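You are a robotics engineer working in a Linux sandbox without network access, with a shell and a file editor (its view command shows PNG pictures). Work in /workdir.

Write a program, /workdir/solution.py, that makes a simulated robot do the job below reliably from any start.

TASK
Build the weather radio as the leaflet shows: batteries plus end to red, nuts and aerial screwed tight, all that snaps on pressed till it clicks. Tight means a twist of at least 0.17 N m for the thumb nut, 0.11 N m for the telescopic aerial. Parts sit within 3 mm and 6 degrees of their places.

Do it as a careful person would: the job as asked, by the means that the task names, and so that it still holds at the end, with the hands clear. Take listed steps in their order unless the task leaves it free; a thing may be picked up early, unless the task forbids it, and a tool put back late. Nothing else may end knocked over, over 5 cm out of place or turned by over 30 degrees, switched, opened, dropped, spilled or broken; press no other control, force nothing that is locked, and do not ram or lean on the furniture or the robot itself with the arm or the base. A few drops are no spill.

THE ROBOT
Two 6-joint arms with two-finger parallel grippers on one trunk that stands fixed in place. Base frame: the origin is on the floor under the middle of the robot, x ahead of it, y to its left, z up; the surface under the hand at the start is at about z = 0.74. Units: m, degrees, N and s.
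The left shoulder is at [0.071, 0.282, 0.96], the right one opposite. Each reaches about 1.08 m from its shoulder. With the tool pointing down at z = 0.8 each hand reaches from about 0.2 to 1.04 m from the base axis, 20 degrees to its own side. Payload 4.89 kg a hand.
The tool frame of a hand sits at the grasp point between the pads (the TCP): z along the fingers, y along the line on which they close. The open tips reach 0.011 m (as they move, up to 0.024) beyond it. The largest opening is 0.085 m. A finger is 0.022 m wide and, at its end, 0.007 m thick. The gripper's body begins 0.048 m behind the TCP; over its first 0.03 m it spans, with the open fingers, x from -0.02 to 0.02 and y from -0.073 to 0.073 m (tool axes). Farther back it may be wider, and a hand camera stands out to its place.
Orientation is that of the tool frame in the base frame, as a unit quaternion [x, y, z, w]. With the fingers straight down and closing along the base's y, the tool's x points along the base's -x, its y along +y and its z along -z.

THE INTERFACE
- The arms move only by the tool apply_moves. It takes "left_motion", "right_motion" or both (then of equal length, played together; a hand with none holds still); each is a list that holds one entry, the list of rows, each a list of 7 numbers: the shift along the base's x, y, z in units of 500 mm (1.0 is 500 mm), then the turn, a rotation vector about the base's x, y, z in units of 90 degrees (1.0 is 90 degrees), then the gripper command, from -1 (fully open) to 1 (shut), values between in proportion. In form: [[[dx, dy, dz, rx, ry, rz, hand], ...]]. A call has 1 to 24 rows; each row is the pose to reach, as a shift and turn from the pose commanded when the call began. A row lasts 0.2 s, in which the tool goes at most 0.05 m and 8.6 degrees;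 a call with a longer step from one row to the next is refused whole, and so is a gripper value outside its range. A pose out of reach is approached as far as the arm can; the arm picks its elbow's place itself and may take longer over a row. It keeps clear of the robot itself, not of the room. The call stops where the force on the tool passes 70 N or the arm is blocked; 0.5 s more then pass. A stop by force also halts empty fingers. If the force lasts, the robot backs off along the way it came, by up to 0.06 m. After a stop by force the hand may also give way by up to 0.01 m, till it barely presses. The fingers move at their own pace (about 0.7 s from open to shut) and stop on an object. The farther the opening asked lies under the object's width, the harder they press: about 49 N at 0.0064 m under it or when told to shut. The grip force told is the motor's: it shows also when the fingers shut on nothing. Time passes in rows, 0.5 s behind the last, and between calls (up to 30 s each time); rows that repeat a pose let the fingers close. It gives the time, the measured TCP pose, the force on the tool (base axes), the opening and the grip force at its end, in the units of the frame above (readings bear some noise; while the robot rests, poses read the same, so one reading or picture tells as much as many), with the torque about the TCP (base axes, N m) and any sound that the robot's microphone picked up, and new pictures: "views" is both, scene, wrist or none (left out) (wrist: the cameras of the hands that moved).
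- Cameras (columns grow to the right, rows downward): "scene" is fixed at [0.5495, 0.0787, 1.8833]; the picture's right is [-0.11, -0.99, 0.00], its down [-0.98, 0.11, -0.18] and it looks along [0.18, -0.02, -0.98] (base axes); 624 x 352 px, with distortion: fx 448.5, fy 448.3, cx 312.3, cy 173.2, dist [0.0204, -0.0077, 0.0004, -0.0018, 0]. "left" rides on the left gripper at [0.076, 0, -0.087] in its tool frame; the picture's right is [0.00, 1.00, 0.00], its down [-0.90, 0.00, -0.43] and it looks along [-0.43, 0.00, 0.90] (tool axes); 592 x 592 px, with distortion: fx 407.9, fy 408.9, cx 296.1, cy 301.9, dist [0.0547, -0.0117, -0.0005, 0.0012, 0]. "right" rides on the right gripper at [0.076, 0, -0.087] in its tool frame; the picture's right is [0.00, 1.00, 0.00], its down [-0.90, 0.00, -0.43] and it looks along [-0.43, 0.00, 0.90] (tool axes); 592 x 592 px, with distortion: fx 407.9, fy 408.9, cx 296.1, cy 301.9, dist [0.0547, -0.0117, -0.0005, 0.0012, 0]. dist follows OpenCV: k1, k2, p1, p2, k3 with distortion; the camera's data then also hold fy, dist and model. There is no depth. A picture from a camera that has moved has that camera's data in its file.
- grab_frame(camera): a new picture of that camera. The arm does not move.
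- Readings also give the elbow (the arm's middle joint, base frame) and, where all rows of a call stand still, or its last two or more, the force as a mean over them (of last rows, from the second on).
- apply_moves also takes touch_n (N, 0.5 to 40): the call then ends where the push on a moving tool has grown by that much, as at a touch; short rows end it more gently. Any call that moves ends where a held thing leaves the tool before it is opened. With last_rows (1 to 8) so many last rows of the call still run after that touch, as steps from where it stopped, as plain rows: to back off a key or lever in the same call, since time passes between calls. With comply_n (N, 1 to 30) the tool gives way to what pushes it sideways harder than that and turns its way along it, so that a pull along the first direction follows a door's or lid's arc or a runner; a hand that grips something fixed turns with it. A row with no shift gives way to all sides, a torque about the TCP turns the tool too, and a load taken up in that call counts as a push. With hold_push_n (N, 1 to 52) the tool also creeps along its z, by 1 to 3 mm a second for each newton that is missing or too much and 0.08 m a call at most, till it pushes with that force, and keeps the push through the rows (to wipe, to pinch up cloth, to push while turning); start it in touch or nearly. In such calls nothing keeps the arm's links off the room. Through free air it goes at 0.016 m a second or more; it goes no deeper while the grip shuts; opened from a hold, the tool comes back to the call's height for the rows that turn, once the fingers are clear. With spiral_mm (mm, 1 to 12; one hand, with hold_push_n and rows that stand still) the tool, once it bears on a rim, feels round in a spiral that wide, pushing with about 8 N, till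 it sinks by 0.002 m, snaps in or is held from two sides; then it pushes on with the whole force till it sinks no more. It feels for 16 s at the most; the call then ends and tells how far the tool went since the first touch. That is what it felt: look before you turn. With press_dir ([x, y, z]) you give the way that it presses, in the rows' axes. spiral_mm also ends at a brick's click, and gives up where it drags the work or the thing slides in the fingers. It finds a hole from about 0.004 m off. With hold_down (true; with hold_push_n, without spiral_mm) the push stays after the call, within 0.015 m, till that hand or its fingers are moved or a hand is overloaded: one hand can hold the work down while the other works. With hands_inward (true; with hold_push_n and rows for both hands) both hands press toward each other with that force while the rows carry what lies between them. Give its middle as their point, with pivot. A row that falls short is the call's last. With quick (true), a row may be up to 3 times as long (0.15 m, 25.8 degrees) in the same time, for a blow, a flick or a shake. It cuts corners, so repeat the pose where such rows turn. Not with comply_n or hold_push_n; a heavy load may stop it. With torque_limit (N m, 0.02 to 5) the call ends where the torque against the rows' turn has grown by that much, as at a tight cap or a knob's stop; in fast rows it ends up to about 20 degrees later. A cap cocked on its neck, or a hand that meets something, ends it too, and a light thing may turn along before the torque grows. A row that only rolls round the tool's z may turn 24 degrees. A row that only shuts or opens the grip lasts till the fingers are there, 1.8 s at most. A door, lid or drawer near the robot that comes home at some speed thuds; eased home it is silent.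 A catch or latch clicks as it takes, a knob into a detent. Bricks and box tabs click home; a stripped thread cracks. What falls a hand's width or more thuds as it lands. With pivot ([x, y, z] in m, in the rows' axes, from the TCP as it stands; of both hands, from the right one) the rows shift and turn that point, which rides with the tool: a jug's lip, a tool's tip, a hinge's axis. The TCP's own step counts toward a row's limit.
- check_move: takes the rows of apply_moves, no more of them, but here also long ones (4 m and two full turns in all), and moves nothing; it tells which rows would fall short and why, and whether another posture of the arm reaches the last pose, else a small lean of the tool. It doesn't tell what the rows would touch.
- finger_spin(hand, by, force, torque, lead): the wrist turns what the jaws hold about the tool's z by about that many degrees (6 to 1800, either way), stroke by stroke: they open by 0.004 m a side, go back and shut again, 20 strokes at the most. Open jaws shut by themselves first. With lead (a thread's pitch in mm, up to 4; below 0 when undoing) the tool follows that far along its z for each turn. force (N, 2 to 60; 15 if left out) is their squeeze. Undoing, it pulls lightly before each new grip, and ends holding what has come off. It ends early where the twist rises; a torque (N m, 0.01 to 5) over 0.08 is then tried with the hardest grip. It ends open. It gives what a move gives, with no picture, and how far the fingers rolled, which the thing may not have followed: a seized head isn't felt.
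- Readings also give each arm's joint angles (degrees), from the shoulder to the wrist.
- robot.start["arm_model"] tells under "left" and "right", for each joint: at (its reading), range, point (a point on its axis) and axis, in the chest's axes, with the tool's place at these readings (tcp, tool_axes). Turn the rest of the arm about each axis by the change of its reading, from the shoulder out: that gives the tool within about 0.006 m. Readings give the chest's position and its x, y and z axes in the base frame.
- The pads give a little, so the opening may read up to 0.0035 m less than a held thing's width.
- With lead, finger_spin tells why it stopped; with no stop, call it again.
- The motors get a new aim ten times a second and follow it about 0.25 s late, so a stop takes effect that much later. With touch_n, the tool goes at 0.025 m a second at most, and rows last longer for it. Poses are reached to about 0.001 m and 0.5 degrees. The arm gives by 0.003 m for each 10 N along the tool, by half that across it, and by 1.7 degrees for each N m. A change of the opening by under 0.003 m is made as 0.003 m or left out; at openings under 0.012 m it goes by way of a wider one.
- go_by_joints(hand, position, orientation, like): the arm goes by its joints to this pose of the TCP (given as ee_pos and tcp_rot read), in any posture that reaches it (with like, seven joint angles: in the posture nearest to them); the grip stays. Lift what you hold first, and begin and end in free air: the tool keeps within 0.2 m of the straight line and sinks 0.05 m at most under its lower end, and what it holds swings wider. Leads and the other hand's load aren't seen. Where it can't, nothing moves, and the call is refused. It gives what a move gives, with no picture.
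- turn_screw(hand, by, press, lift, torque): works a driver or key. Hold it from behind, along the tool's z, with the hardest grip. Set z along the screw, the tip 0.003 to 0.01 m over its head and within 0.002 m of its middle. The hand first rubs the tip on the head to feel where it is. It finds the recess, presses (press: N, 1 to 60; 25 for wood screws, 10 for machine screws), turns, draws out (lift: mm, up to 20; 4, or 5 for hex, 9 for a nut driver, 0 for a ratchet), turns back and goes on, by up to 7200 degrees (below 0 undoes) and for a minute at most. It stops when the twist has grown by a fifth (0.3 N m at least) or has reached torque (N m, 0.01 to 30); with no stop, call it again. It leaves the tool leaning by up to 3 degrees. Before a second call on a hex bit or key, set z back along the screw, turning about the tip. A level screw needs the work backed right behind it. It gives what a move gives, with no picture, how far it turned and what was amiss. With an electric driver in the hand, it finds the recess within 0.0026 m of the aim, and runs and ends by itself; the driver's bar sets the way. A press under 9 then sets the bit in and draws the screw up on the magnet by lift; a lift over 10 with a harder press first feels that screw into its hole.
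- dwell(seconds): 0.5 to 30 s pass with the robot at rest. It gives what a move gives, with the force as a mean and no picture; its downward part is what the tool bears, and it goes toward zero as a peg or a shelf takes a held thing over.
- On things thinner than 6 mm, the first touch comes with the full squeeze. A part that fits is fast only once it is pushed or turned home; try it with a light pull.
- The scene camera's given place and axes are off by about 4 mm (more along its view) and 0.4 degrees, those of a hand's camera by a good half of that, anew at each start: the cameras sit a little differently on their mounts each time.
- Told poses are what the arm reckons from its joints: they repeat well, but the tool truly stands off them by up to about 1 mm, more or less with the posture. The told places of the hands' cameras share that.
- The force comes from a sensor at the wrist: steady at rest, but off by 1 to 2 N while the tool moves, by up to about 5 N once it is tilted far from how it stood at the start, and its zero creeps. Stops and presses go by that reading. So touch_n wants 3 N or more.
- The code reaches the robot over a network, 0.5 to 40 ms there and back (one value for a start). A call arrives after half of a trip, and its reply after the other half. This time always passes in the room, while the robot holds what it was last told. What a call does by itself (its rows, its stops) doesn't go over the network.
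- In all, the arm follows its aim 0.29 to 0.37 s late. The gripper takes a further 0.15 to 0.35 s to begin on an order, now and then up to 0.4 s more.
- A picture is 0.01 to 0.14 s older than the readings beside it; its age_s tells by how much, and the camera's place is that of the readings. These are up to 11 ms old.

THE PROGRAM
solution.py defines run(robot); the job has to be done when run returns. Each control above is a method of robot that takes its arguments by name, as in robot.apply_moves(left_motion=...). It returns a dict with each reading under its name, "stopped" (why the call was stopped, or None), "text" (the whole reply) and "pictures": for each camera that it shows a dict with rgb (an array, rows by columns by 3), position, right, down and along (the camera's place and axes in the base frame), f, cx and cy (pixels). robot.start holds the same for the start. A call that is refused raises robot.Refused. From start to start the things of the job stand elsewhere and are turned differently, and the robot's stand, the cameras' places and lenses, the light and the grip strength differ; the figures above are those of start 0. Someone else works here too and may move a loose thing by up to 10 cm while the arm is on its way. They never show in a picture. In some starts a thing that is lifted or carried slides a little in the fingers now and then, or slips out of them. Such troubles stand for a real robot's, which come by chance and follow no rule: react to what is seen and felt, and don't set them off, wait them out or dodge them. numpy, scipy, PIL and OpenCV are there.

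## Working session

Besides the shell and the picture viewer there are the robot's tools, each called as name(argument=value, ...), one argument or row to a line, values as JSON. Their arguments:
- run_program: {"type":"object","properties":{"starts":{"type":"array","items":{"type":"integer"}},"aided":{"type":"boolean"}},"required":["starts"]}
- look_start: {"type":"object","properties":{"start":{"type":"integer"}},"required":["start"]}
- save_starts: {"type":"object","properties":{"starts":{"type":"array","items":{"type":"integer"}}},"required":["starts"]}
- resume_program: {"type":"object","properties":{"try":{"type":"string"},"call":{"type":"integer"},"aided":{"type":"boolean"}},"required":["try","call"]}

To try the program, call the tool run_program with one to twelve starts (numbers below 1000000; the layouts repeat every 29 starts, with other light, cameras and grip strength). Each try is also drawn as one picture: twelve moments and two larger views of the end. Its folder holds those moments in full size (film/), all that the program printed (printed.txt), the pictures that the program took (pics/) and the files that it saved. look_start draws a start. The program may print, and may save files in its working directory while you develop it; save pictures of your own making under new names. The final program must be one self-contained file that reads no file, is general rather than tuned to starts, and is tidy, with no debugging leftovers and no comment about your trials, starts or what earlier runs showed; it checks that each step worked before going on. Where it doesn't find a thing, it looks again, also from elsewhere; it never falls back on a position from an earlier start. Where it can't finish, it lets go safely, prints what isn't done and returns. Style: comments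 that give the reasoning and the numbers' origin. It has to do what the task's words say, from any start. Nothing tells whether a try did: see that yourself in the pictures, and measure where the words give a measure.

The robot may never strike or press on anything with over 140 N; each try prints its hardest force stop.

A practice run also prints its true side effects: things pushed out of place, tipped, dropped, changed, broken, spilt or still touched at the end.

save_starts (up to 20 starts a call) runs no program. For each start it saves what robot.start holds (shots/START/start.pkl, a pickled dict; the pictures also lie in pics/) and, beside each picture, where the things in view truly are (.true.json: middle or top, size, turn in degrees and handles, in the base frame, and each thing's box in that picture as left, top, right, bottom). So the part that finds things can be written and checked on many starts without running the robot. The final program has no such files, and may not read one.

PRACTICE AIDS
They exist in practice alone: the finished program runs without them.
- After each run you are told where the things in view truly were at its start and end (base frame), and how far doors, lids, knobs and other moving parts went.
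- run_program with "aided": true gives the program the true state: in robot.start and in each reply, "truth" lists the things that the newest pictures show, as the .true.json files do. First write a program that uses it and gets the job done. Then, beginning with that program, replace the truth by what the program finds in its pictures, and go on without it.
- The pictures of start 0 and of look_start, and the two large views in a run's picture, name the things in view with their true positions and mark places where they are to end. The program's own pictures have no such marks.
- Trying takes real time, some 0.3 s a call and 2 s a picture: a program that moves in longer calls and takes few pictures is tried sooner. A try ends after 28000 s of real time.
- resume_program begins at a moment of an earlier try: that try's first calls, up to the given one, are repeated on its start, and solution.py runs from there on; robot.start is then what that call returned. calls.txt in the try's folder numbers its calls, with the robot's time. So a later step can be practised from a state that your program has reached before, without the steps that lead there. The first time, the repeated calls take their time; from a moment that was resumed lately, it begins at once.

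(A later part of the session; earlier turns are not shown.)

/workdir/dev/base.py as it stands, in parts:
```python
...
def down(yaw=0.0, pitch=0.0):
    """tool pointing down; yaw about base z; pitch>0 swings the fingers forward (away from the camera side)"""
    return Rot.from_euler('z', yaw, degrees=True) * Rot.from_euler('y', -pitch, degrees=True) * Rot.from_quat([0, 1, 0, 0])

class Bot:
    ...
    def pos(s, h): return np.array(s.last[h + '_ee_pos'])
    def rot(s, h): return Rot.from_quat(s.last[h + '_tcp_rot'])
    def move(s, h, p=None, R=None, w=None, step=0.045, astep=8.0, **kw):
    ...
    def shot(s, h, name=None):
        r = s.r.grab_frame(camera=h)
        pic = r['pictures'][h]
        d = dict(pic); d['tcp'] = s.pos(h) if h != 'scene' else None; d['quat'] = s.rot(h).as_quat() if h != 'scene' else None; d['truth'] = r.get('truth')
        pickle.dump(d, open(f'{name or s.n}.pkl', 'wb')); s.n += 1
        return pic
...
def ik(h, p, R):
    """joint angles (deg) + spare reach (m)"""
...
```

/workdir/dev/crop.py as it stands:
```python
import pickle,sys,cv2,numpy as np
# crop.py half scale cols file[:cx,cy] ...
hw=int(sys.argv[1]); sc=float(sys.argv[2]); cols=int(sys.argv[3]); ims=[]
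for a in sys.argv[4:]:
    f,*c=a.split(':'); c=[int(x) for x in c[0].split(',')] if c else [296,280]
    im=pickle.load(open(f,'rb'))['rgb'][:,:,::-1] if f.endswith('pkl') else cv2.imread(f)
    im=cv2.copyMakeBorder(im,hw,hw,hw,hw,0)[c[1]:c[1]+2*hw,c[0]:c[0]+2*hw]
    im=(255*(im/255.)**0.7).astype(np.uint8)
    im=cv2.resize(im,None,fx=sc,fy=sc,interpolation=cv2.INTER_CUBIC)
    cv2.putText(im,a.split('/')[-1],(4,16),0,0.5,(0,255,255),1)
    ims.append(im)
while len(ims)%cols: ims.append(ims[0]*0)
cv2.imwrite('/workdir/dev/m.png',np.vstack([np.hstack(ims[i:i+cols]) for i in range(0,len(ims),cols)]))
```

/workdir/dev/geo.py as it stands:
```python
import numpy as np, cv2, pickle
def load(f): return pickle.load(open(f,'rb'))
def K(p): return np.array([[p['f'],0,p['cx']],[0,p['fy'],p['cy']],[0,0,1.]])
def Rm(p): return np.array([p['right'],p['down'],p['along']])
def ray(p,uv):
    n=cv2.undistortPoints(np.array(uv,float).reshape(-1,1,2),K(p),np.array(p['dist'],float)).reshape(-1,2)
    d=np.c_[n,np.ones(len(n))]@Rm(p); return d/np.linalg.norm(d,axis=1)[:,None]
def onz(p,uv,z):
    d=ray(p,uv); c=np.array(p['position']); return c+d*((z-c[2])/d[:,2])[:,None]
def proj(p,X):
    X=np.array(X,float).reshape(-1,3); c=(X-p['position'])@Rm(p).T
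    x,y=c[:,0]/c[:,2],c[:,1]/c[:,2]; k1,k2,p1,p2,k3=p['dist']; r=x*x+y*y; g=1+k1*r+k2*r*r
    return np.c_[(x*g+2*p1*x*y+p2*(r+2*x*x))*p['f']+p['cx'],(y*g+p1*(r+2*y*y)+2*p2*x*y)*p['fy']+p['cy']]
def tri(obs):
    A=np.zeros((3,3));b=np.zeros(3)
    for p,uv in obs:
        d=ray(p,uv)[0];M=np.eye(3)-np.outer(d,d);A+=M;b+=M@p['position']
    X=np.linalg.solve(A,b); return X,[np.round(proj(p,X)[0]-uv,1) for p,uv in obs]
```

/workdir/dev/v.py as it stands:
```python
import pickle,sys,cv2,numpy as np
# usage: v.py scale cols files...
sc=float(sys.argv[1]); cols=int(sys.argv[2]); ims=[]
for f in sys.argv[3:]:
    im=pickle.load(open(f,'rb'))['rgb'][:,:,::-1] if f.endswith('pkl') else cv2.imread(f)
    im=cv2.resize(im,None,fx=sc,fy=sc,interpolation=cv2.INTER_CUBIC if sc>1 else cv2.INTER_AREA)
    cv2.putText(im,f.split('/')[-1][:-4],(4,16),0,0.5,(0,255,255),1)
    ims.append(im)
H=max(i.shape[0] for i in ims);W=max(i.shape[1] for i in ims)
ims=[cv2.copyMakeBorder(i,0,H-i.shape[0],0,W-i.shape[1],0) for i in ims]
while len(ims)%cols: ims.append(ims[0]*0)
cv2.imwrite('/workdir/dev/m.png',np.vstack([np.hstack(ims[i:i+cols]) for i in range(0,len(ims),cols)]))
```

View /workdir/dev/m.png

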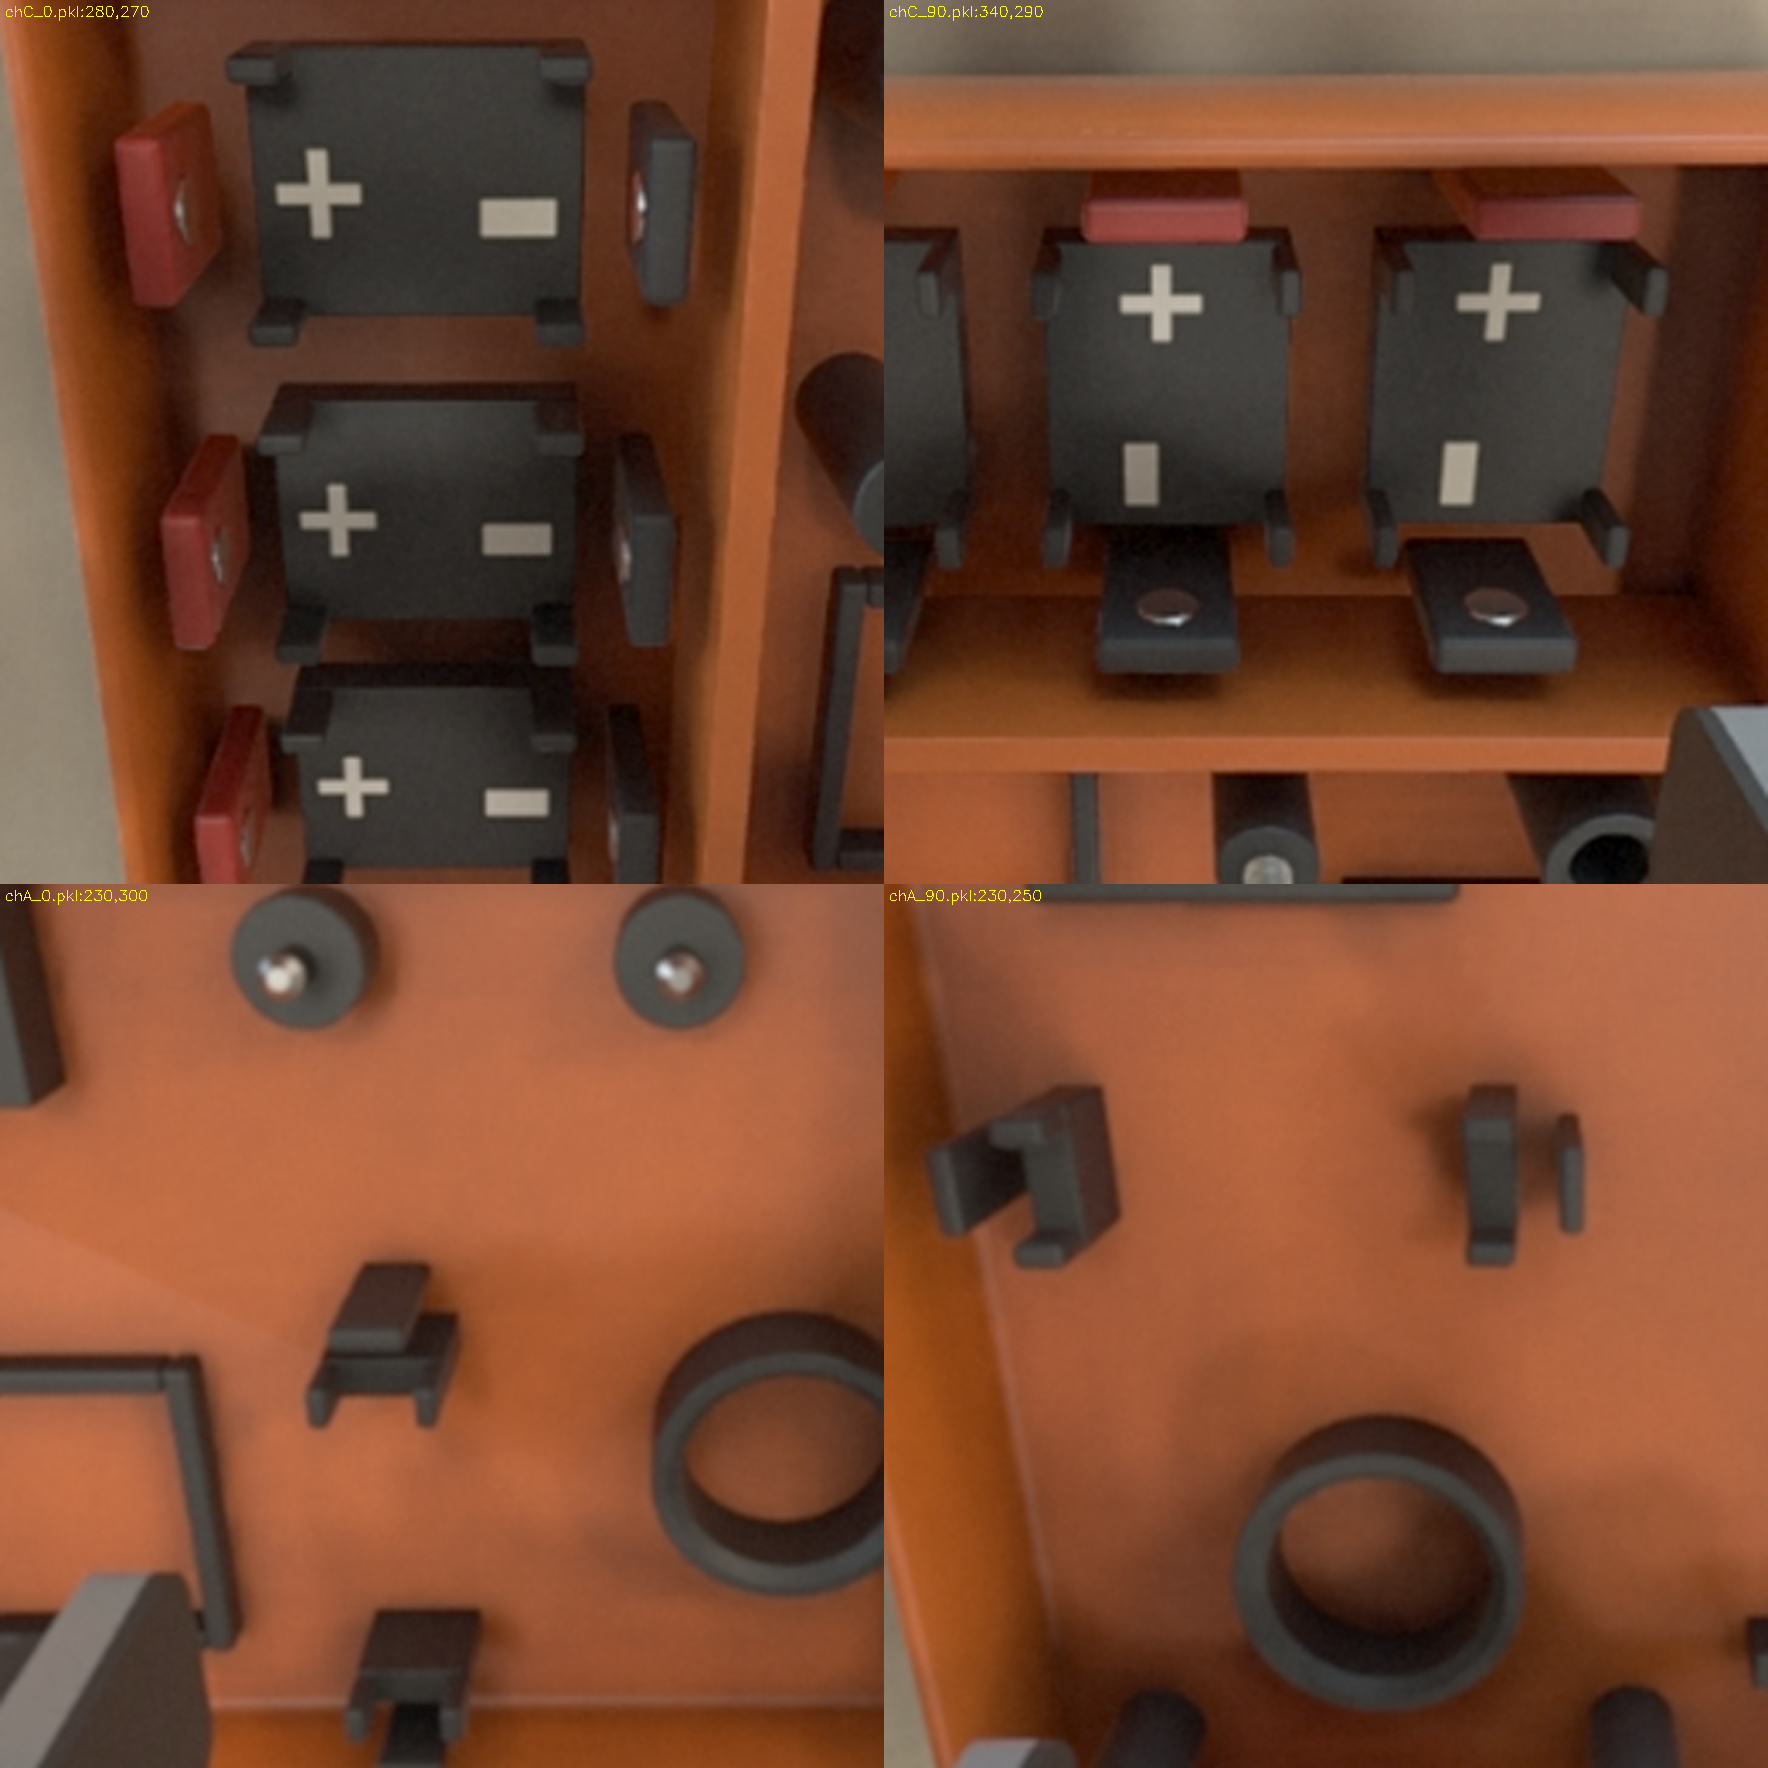

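```bash
cd /workdir/dev; cat >> base.py <<'E'

def fk(h, q):
    sg = 1.0 if h == 'left' else -1.0
    q1, q2, _, q4, q5, q6, q7 = np.radians(q); hd = -sg * q1
    f = np.array([np.cos(hd), np.sin(hd), 0]); n = np.array([-np.sin(hd), np.cos(hd), 0]); up = np.array([0, 0, 1.])
    P = np.array([0.06, 0.42 * sg, 0.96]) + 0.425 * (np.sin(q2) * f + np.cos(q2) * up) + 0.392 * (np.sin(q2 + q4) * f + np.cos(q2 + q4) * up) - sg * 0.134 * n
    e = q5 - q2 - q4; a = np.cos(e) * f + np.sin(e) * up
    z = -sg * np.cos(q6) * n + np.sin(q6) * np.cross(n, a)
    b = np.cross(z, -a)
    x = -a * np.cos(q7) - sg * np.sin(q7) * b
    return P + 0.1 * a + 0.242 * z, Rot.from_matrix(np.c_[x, np.cross(z, x), z])

def go(s, h, p, R):
    q0 = ik(h, s.pos(h), s.rot(h))[0]; q1, sp = ik(h, p, R)
    if sp < 0 or abs(q1[6]) > 174: print('unreachable', p, q1, sp); return False
    n = 1
    while True:
        P = [fk(h, q0 + (q1 - q0) * i / n) for i in range(n + 1)]
        if all(np.linalg.norm(a[0] - b[0]) < 0.045 and (a[1] * b[1].inv()).magnitude() < np.radians(8) for a, b in zip(P, P[1:])): break
        n += 1
    P = P[1:]
    while P:
        p0, R0 = s.pos(h), s.rot(h)
        rows = [[float(x) for x in [*((a - p0) / 0.5), *((b * R0.inv()).as_rotvec(degrees=True) / 90), s.grip[h]]] for a, b in P[:20]]
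        P = P[20:]
        s.last = s.r.apply_moves(**{h + '_motion': [rows]})
        if s.last['stopped']: print('go stopped', s.last['stopped']); return False
    return True
Bot.go = go
def lookpose(target, dist, yaw, elev):
    R = down(yaw, (90 - elev) - 25.5)
    cam = np.array(target) - dist * R.apply([-0.4305, 0, 0.9026])
    return cam - R.apply([0.076, 0, -0.087]), R
E
python3 -c "
from base import *
from geo import *
import glob
for h in ['left','right']:
  for R in [down(40,30),down(-120,20)]:
    q,_=ik(h,[0.7,0.1,0.8],R); p,R2=fk(h,q); print(np.round(q),p,(R2*R.inv()).magnitude())
for h,t,y in [('right',[0.62,0.05,1.0],45),('left',[0.62,-0.05,1.0],-45)]:
  for e in [0,-35]: print(ik(h,*lookpose(t,0.17,y,e)))
for s in range(4):
  d=load(f'../shots/{s}/start.pkl')
  for h in ['left','right']:
    R=Rot.from_quat(d[h+'_tcp_rot']); p=d['pictures'][h]; print(h,np.round(R.inv().apply(p['position']-d[h+'_ee_pos'])*1000,1),np.round(R.inv().apply(p['along']),4))
for f in sorted(glob.glob('../runs/006_start0/ch*.pkl')):
    p=load(f);R=Rot.from_quat(p['quat']); print(f[-12:],np.round(R.inv().apply(p['position']-p['tcp'])*1000,1),np.round(R.inv().apply(p['along']),4),p['tcp'])
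"
cat > e1.py <<'E'
def run(robot):
    b = Bot(robot)
    park={'left':[0.45,0.45,1.05],'right':[0.45,-0.45,1.05]}
    b.go('right', park['right'],down())
    def show(h,name,x,y,z,yaw,w,dist=0.16,dz=-0.025):
        o='left' if h=='right' else 'right'; sg=1 if h=='left' else -1
        b.go(h,[x,y,0.93],down(yaw)); b.move(h,[x,y,z+0.04],w=w); b.move(h,[x,y,z],step=0.01)
        b.move(h,w=0); print(name,b.last[h+'_grip_width'],b.last[h+'_force'])
        b.move(h,[x,y,z+0.03],step=0.01); b.shot(h,name+'_hand'); b.move(h,[x,y,0.97 if name!='aer' else 1.03]); print(b.last[h+'_force'])
        t=np.array([0.62,sg*0.05,1.05]); b.go(h,t,down(sg*45))
        b.go(o,*lookpose(t+[0,0,dz],dist+0.05,sg*45,0))
        b.go(o,*lookpose(t+[0,0,dz],dist,sg*45,0)); b.shot(o,name+'_s1')
        b.go(h,t,down(-sg*45)); b.shot(o,name+'_s2')
        b.go(o,*lookpose(t+[0,0,dz],dist,sg*45,-45)); b.shot(o,name+'_u')
        b.go(o,*lookpose(t+[0,0,dz],dist+0.08,sg*45,0))
        b.go(o,park[o],down())
        b.go(h,[x,y,0.97 if name!='aer' else 1.03],down(yaw)); b.move(h,[x,y,z+0.02]); b.move(h,[x,y,z],step=0.005); b.move(h,w=w); b.move(h,[x,y,0.95])
    show('left','board',0.684,0.426,0.768,-9,0.07,0.18)
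    show('left','panel',0.875,0.357,0.777,-18,0.04,0.26)
    show('left','cap',0.727,0.232,0.774,0,0.05)
    show('left','tknob',0.612,0.112,0.769,90,0.055)
    show('left','spk',0.684,0.011,0.775,90,0.075)
    show('left','nut',0.616,-0.004,0.769,0,0.05)
    b.go('left',park['left'],down())
    show('right','aer',0.664,-0.248,0.885,0,0.04,0.22,-0.07)
    show('right','dyn',0.741,-0.285,0.772,19,0.06)
    show('right','rod',0.714,-0.365,0.767,44,0.04)
    show('right','bat',0.884,-0.364,0.768,33,0.05)
    show('right','lid',0.945,-0.215,0.774,90,0.04,0.2)
    t=np.array([0.62,-0.05,1.05])
    for w in [0.085,0.03]:
        b.go('right',t,down(-45)); b.move('right',w=w)
        b.go('left',*lookpose(t+[0,0,0.06],0.3,-45,0)); b.shot('left',f'grip_a{w}')
        b.go('right',t,down(45)); b.shot('left',f'grip_b{w}')
E
cat base.py e1.py > ../solution.py
```

```text
[ 25.  44.   0.  92. 150. 117.  61.] [0.7 0.1 0.8] 6.075000622166258e-16
[   9.   44.    0.   82.  118.   71. -112.] [0.7 0.1 0.8] 2.696588445847282e-16
[ 28.  50.   0.  85. 164.  84. -10.] [0.7 0.1 0.8] 5.601625979921279e-16
[ 32.  73.   0.  21.  76.  99. 154.] [0.7 0.1 0.8] 1.459231405488224e-16
(array([ 19.86603848,  20.66174753,   0.        , 121.79335195,
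       204.67214157,  67.45800007, -11.41882984]), np.float64(0.4183778770236692))
(array([ 18.22922247,  50.07340121,   0.        , 115.23703256,
       265.926349  ,  63.62495785,   4.75980546]), np.float64(0.3783658479710604))
(array([ 19.86603848,  20.66174753,   0.        , 121.79335195,
       204.67214157,  67.45800007, -11.41882984]), np.float64(0.4183778770236692))
(array([ 18.22922247,  50.07340121,   0.        , 115.23703256,
       265.926349  ,  63.62495785,   4.75980546]), np.float64(0.3783658479710604))
left [ 76.2  -1.  -86.9] [-0.43    0.001   0.9029]
right [ 74.5   0.7 -87.5] [-0.4304  0.0015  0.9027]
left [ 76.1  -0.6 -86.6] [-4.311e-01 -1.000e-04  9.023e-01]
right [ 74.4   0.4 -87.6] [-4.319e-01  1.000e-04  9.020e-01]
left [ 76.4  -0.4 -86.5] [-4.297e-01  4.000e-04  9.029e-01]
right [ 74.4   0.8 -87.3] [-0.4295  0.001   0.903 ]
left [ 76.   -0.2 -86.3] [-4.301e-01  1.000e-04  9.027e-01]
right [ 74.2   0.9 -87.6] [-4.296e-01  1.000e-04  9.030e-01]
chA_-135.pkl [ 76.2  -0.4 -86.3] [-4.308e-01  8.000e-04  9.024e-01] [0.8139 0.1203 0.8397]
/chA_-90.pkl [ 76.2  -0.6 -86.3] [-4.291e-01  7.000e-04  9.032e-01] [0.8156 0.1202 0.8398]
t0/chA_0.pkl [ 76.2  -0.6 -86.7] [-4.301e-01  3.000e-04  9.028e-01] [0.815  0.1193 0.8404]
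0/chA_90.pkl [ 76.1  -0.9 -86.3] [-0.4307  0.001   0.9025] [0.815  0.1203 0.8399]
chB_-135.pkl [ 76.5  -0.6 -86.1] [-4.312e-01  5.000e-04  9.022e-01] [0.8152 0.03   0.8402]
/chB_-90.pkl [ 76.2  -0.4 -86.2] [-0.4314  0.0015  0.9022] [0.8151 0.0301 0.8398]
t0/chB_0.pkl [ 76.2  -0.7 -86.3] [-0.4296  0.      0.9029] [0.8152 0.03   0.8402]
0/chB_90.pkl [ 76.   -0.3 -86.4] [-0.4301 -0.0022  0.9027] [0.8147 0.0298 0.8392]
/chC_-90.pkl [ 74.4   0.6 -87.7] [-4.307e-01  1.000e-04  9.025e-01] [ 0.8151 -0.0502  0.8397]
t0/chC_0.pkl [ 74.6   0.8 -87.2] [-0.4309  0.001   0.9023] [ 0.8148 -0.0495  0.8401]
/chC_135.pkl [ 74.6   0.6 -87.2] [-4.312e-01  3.000e-04  9.023e-01] [ 0.8148 -0.0503  0.8401]
0/chC_90.pkl [ 74.3   1.3 -87.4] [-0.4307 -0.0011  0.9026] [ 0.8157 -0.0505  0.8399]
```

run_program(
  starts=[0],
  aided=true,
)

```text
start 0: the program ran to its end; ended at 423 s after 254 calls; force stops 0; side effects: none; picture: runs/007_start0/film.png
truly, at the start (base frame, m): radio chassis middle [0.815, 0.045, 0.769], turned -90.0 degrees; loudspeaker middle [0.684, 0.011, 0.756], turned -25.0 degrees; dynamo middle [0.741, -0.285, 0.766], turned 19.0 degrees; tuner board middle [0.684, 0.426, 0.76], turned 171.0 degrees; radio panel middle [0.875, 0.357, 0.754], turned 72.0 degrees; ferrite rod middle [0.714, -0.365, 0.748], turned 44.0 degrees; radio battery middle [0.953, 0.077, 0.753], turned -106.0 degrees; radio battery middle [0.677, 0.078, 0.753], turned 178.0 degrees; radio battery middle [0.884, -0.364, 0.753], turned 33.0 degrees; battery lid middle [0.945, -0.215, 0.752], turned 0.0 degrees; thumb nut middle [0.616, -0.004, 0.748], turned -154.0 degrees; thumb nut middle [0.734, -0.2, 0.748], turned 36.0 degrees; telescopic aerial middle [0.664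, -0.248, 0.815], turned -80.0 degrees; small knob middle [0.954, -0.028, 0.749], turned -105.0 degrees; small knob middle [0.95, 0.171, 0.749], turned -15.0 degrees; tuning knob middle [0.612, 0.112, 0.749], turned 38.0 degrees
truly, at the end (base frame, m): radio chassis middle [0.815, 0.045, 0.769], turned -90.0 degrees; loudspeaker middle [0.684, 0.011, 0.756], turned -26.0 degrees; dynamo middle [0.741, -0.284, 0.766], turned 19.0 degrees; tuner board middle [0.683, 0.426, 0.76], turned 171.0 degrees; radio panel middle [0.875, 0.356, 0.754], turned 72.0 degrees; ferrite rod middle [0.716, -0.367, 0.748], turned 44.0 degrees; radio battery middle [0.953, 0.077, 0.753], turned -106.0 degrees; radio battery middle [0.677, 0.078, 0.753], turned 178.0 degrees; radio battery middle [0.885, -0.362, 0.753], turned 33.0 degrees; battery lid middle [0.978, -0.292, 0.752], turned 0.0 degrees; thumb nut middle [0.617, -0.004, 0.748], turned -154.0 degrees; thumb nut middle [0.734, -0.2, 0.748], turned 36.0 degrees; telescopic aerial middle [0.664, -0.248, 0.815], turned -80.0 degrees; small knob middle [0.954, -0.028, 0.749], turned -105.0 degrees; small knob middle [0.95, 0.171, 0.749], turned -15.0 degrees; tuning knob middle [0.612, 0.111, 0.749], turned 37.0 degrees
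board 0.0181 [-0.4, -0.5, 0.3]
[0.0, -0.5, -0.8]
panel 0.012 [-0.5, -0.2, 1.5]
[0.2, -0.4, -2.0]
cap 0.0295 [-0.2, -0.2, 0.9]
[0.1, -0.5, 0.0]
tknob 0.0336 [-0.4, -0.4, 0.5]
[-0.2, -0.2, 0.0]
spk 0.0536 [-0.5, -0.2, 0.1]
[-0.6, -0.3, -0.7]
nut 0.0248 [-0.3, -0.6, 0.2]
[-0.3, -0.3, -0.8]
aer 0.0084 [-0.1, -0.1, 0.6]
[-0.2, -0.2, -0.1]
dyn 0.04 [-0.4, -0.1, 0.6]
[-0.3, -0.6, -0.4]
rod 0.0155 [0.1, -0.6, 0.1]
[0.0, -0.3, -0.3]
bat 0.0252 [0.0, -0.4, 0.8]
[-0.1, -0.1, -0.4]
unreachable [0.945, -0.215, 0.93] [  4.55942122  75.13104376   0.           0.          75.13104376
  90.         -85.44057878] -0.009359136122902734
lid 0.0 [-2.6, -0.3, 23.3]
stopped stopped in row 2 (right hand): the held thing left the tool; the commanded pose is now the measured one
[-0.2, 0.0, 0.0]
unreachable [0.945, -0.215, 0.97] [  4.55942122  72.48463991   0.           0.          72.48463991
  90.         -85.44057878] -0.020516498224739887
```

```bash
cd /workdir/runs/007_start0; python3 ../../dev/crop.py 150 1.25 5 $(for v in s1 u; do for n in cap tknob spk nut dyn; do echo ${n}_$v.pkl:296,290; done; done) rod_s1.pkl rod_s2.pkl bat_s2.pkl bat_u.pkl dyn_hand.pkl:296,400; cp ../../dev/m.png ../../dev/m1.png; python3 ../../dev/v.py 1 3 board_s1.pkl board_u.pkl aer_s1.pkl panel_u.pkl panel_s2.pkl aer_u.pkl
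```

```text
(no output)
```

View /workdir/dev/m1.png

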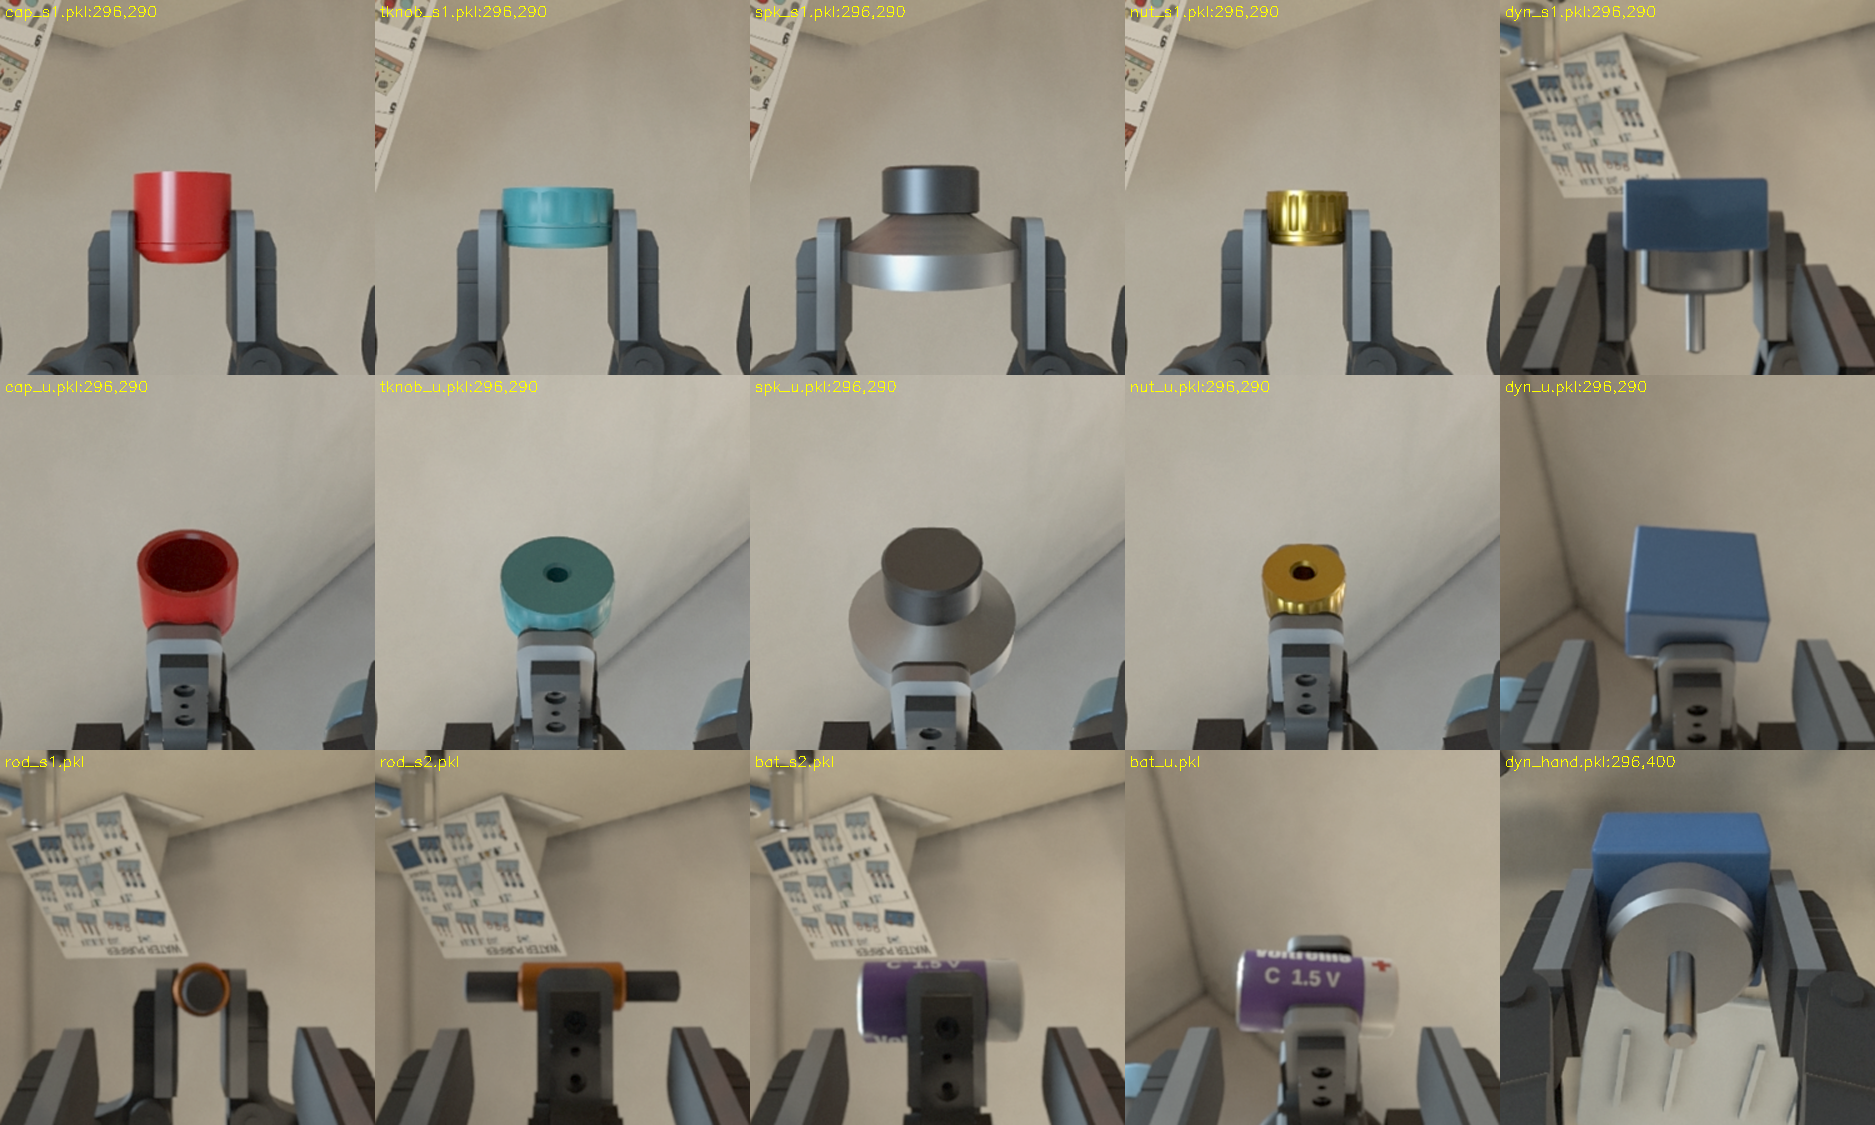

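View /workdir/dev/m.png

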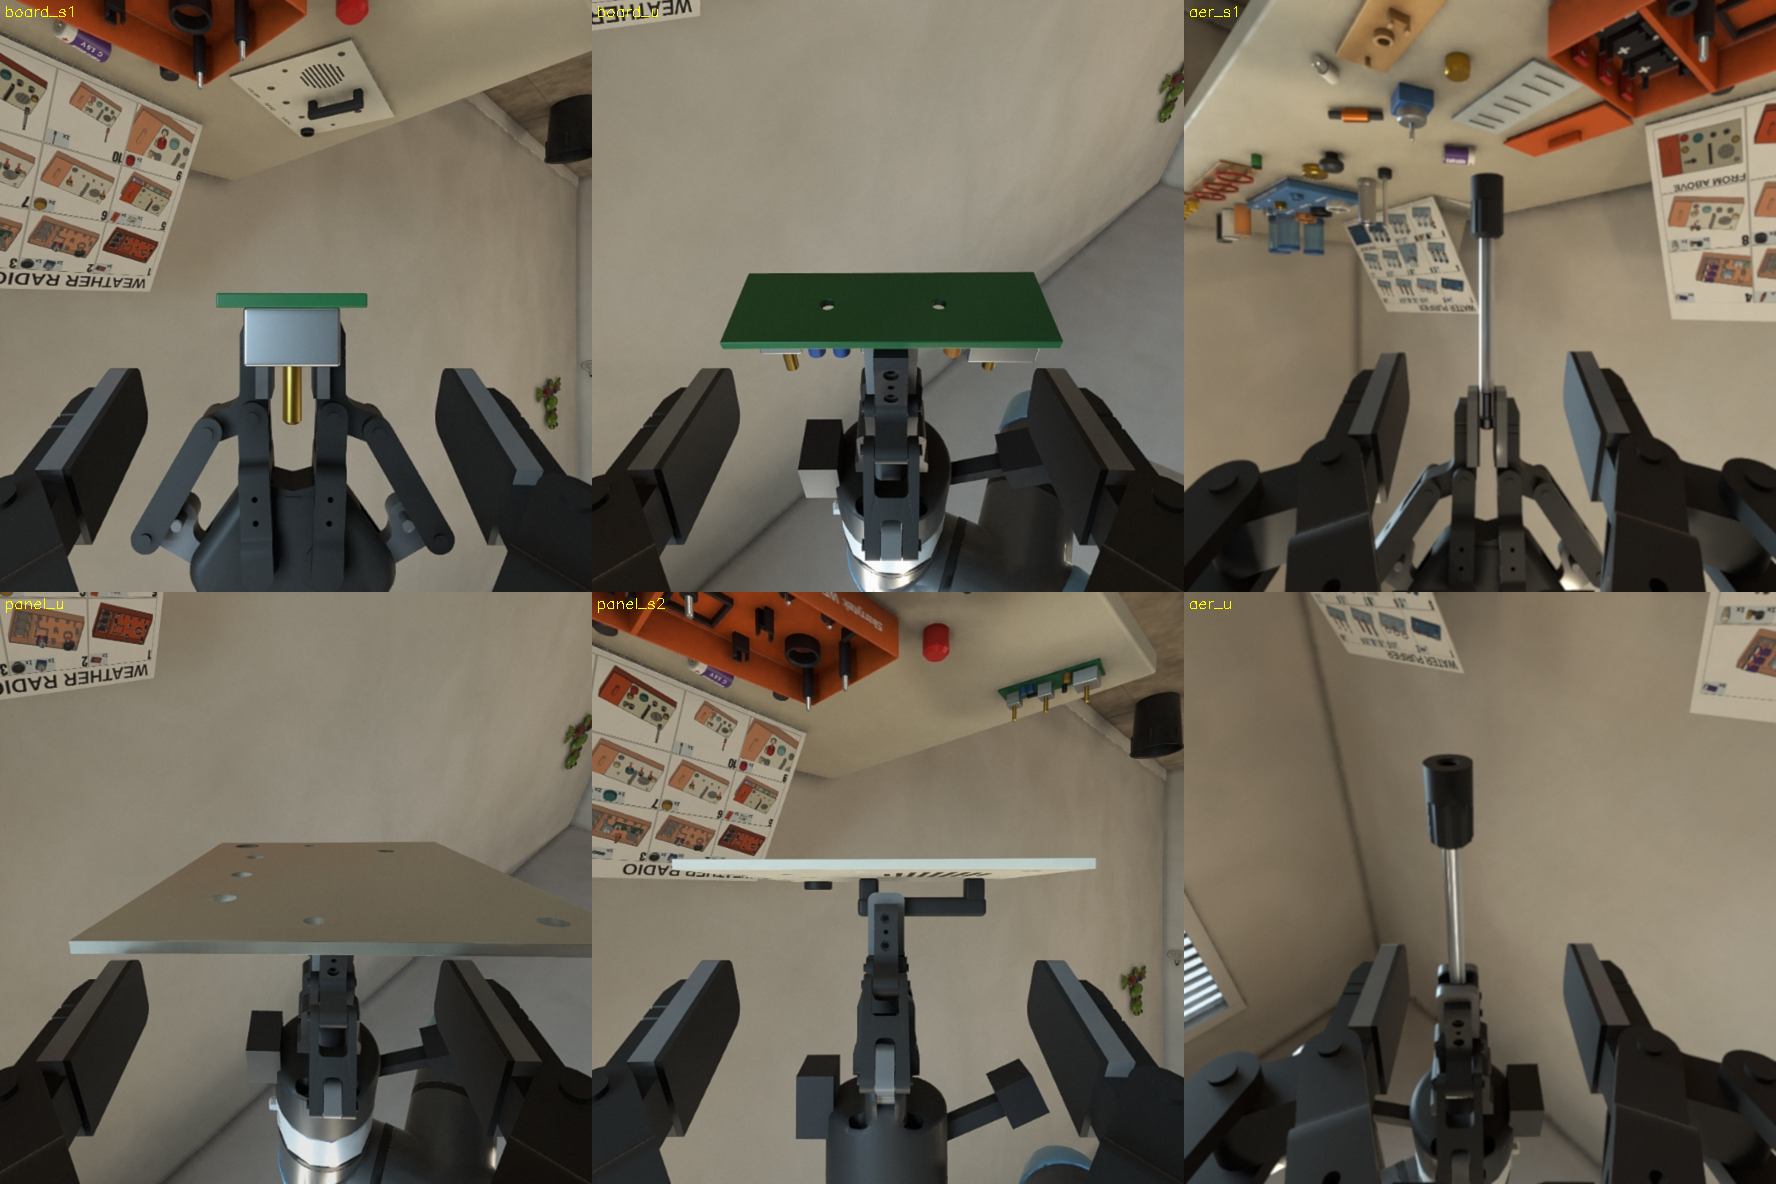

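```bash
cd /workdir/dev; cat > side.py <<'E'
from geo import *
def side(p,o,ex,w,z0,z1,res,g=0.01):
    xs=np.arange(-w/2,w/2,res); zs=np.arange(z1,z0,-res); X,Z=np.meshgrid(xs,zs)
    P=np.array(o)+X.reshape(-1,1)*np.array(ex)+Z.reshape(-1,1)*np.array([0,0,1.])
    uv=proj(p,P).reshape(*X.shape,2).astype(np.float32)
    im=cv2.remap(p['rgb'],uv[...,0],uv[...,1],cv2.INTER_CUBIC)[:,:,::-1]
    im=(255*(im/255.)**0.7).astype(np.uint8).copy()
    for a in np.arange(-0.3,0.3,g):
        u=int(round((a+w/2)/res)); v=int(round((z1-a)/res))
        for b in np.arange(-0.3,0.3,g): cv2.circle(im,(u,int(round((z1-b)/res))),1,(0,0,255),-1)
        cv2.putText(im,f'{a*1000:.0f}',(u-8,12),0,0.35,(0,0,255),1); cv2.putText(im,f'{a*1000:.0f}',(0,v+4),0,0.35,(0,0,255),1)
    return im
L=lambda n: load(f'../runs/007_start0/{n}.pkl')
s=0.7071
A=[side(L(n),[0.62,-0.05,1.05],[s,s,0],0.24,-0.04,0.22,0.0004) for n in ['grip_a0.085','grip_a0.03','grip_b0.03']]
B=[side(L(n),[0.62,-0.05,1.05],[s,s,0],0.06,-0.15,0.01,0.00025) for n in ['aer_s1']]+[side(L(n),[0.62,0.05,1.05],[s,-s,0],0.39,-0.15,0.01,0.00025) for n in ['board_s2']]
cv2.imwrite('m.png',np.vstack([np.hstack(A),np.hstack(B)[:,:1800]]))
E
python3 side.py
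```

```text
(no output)
```

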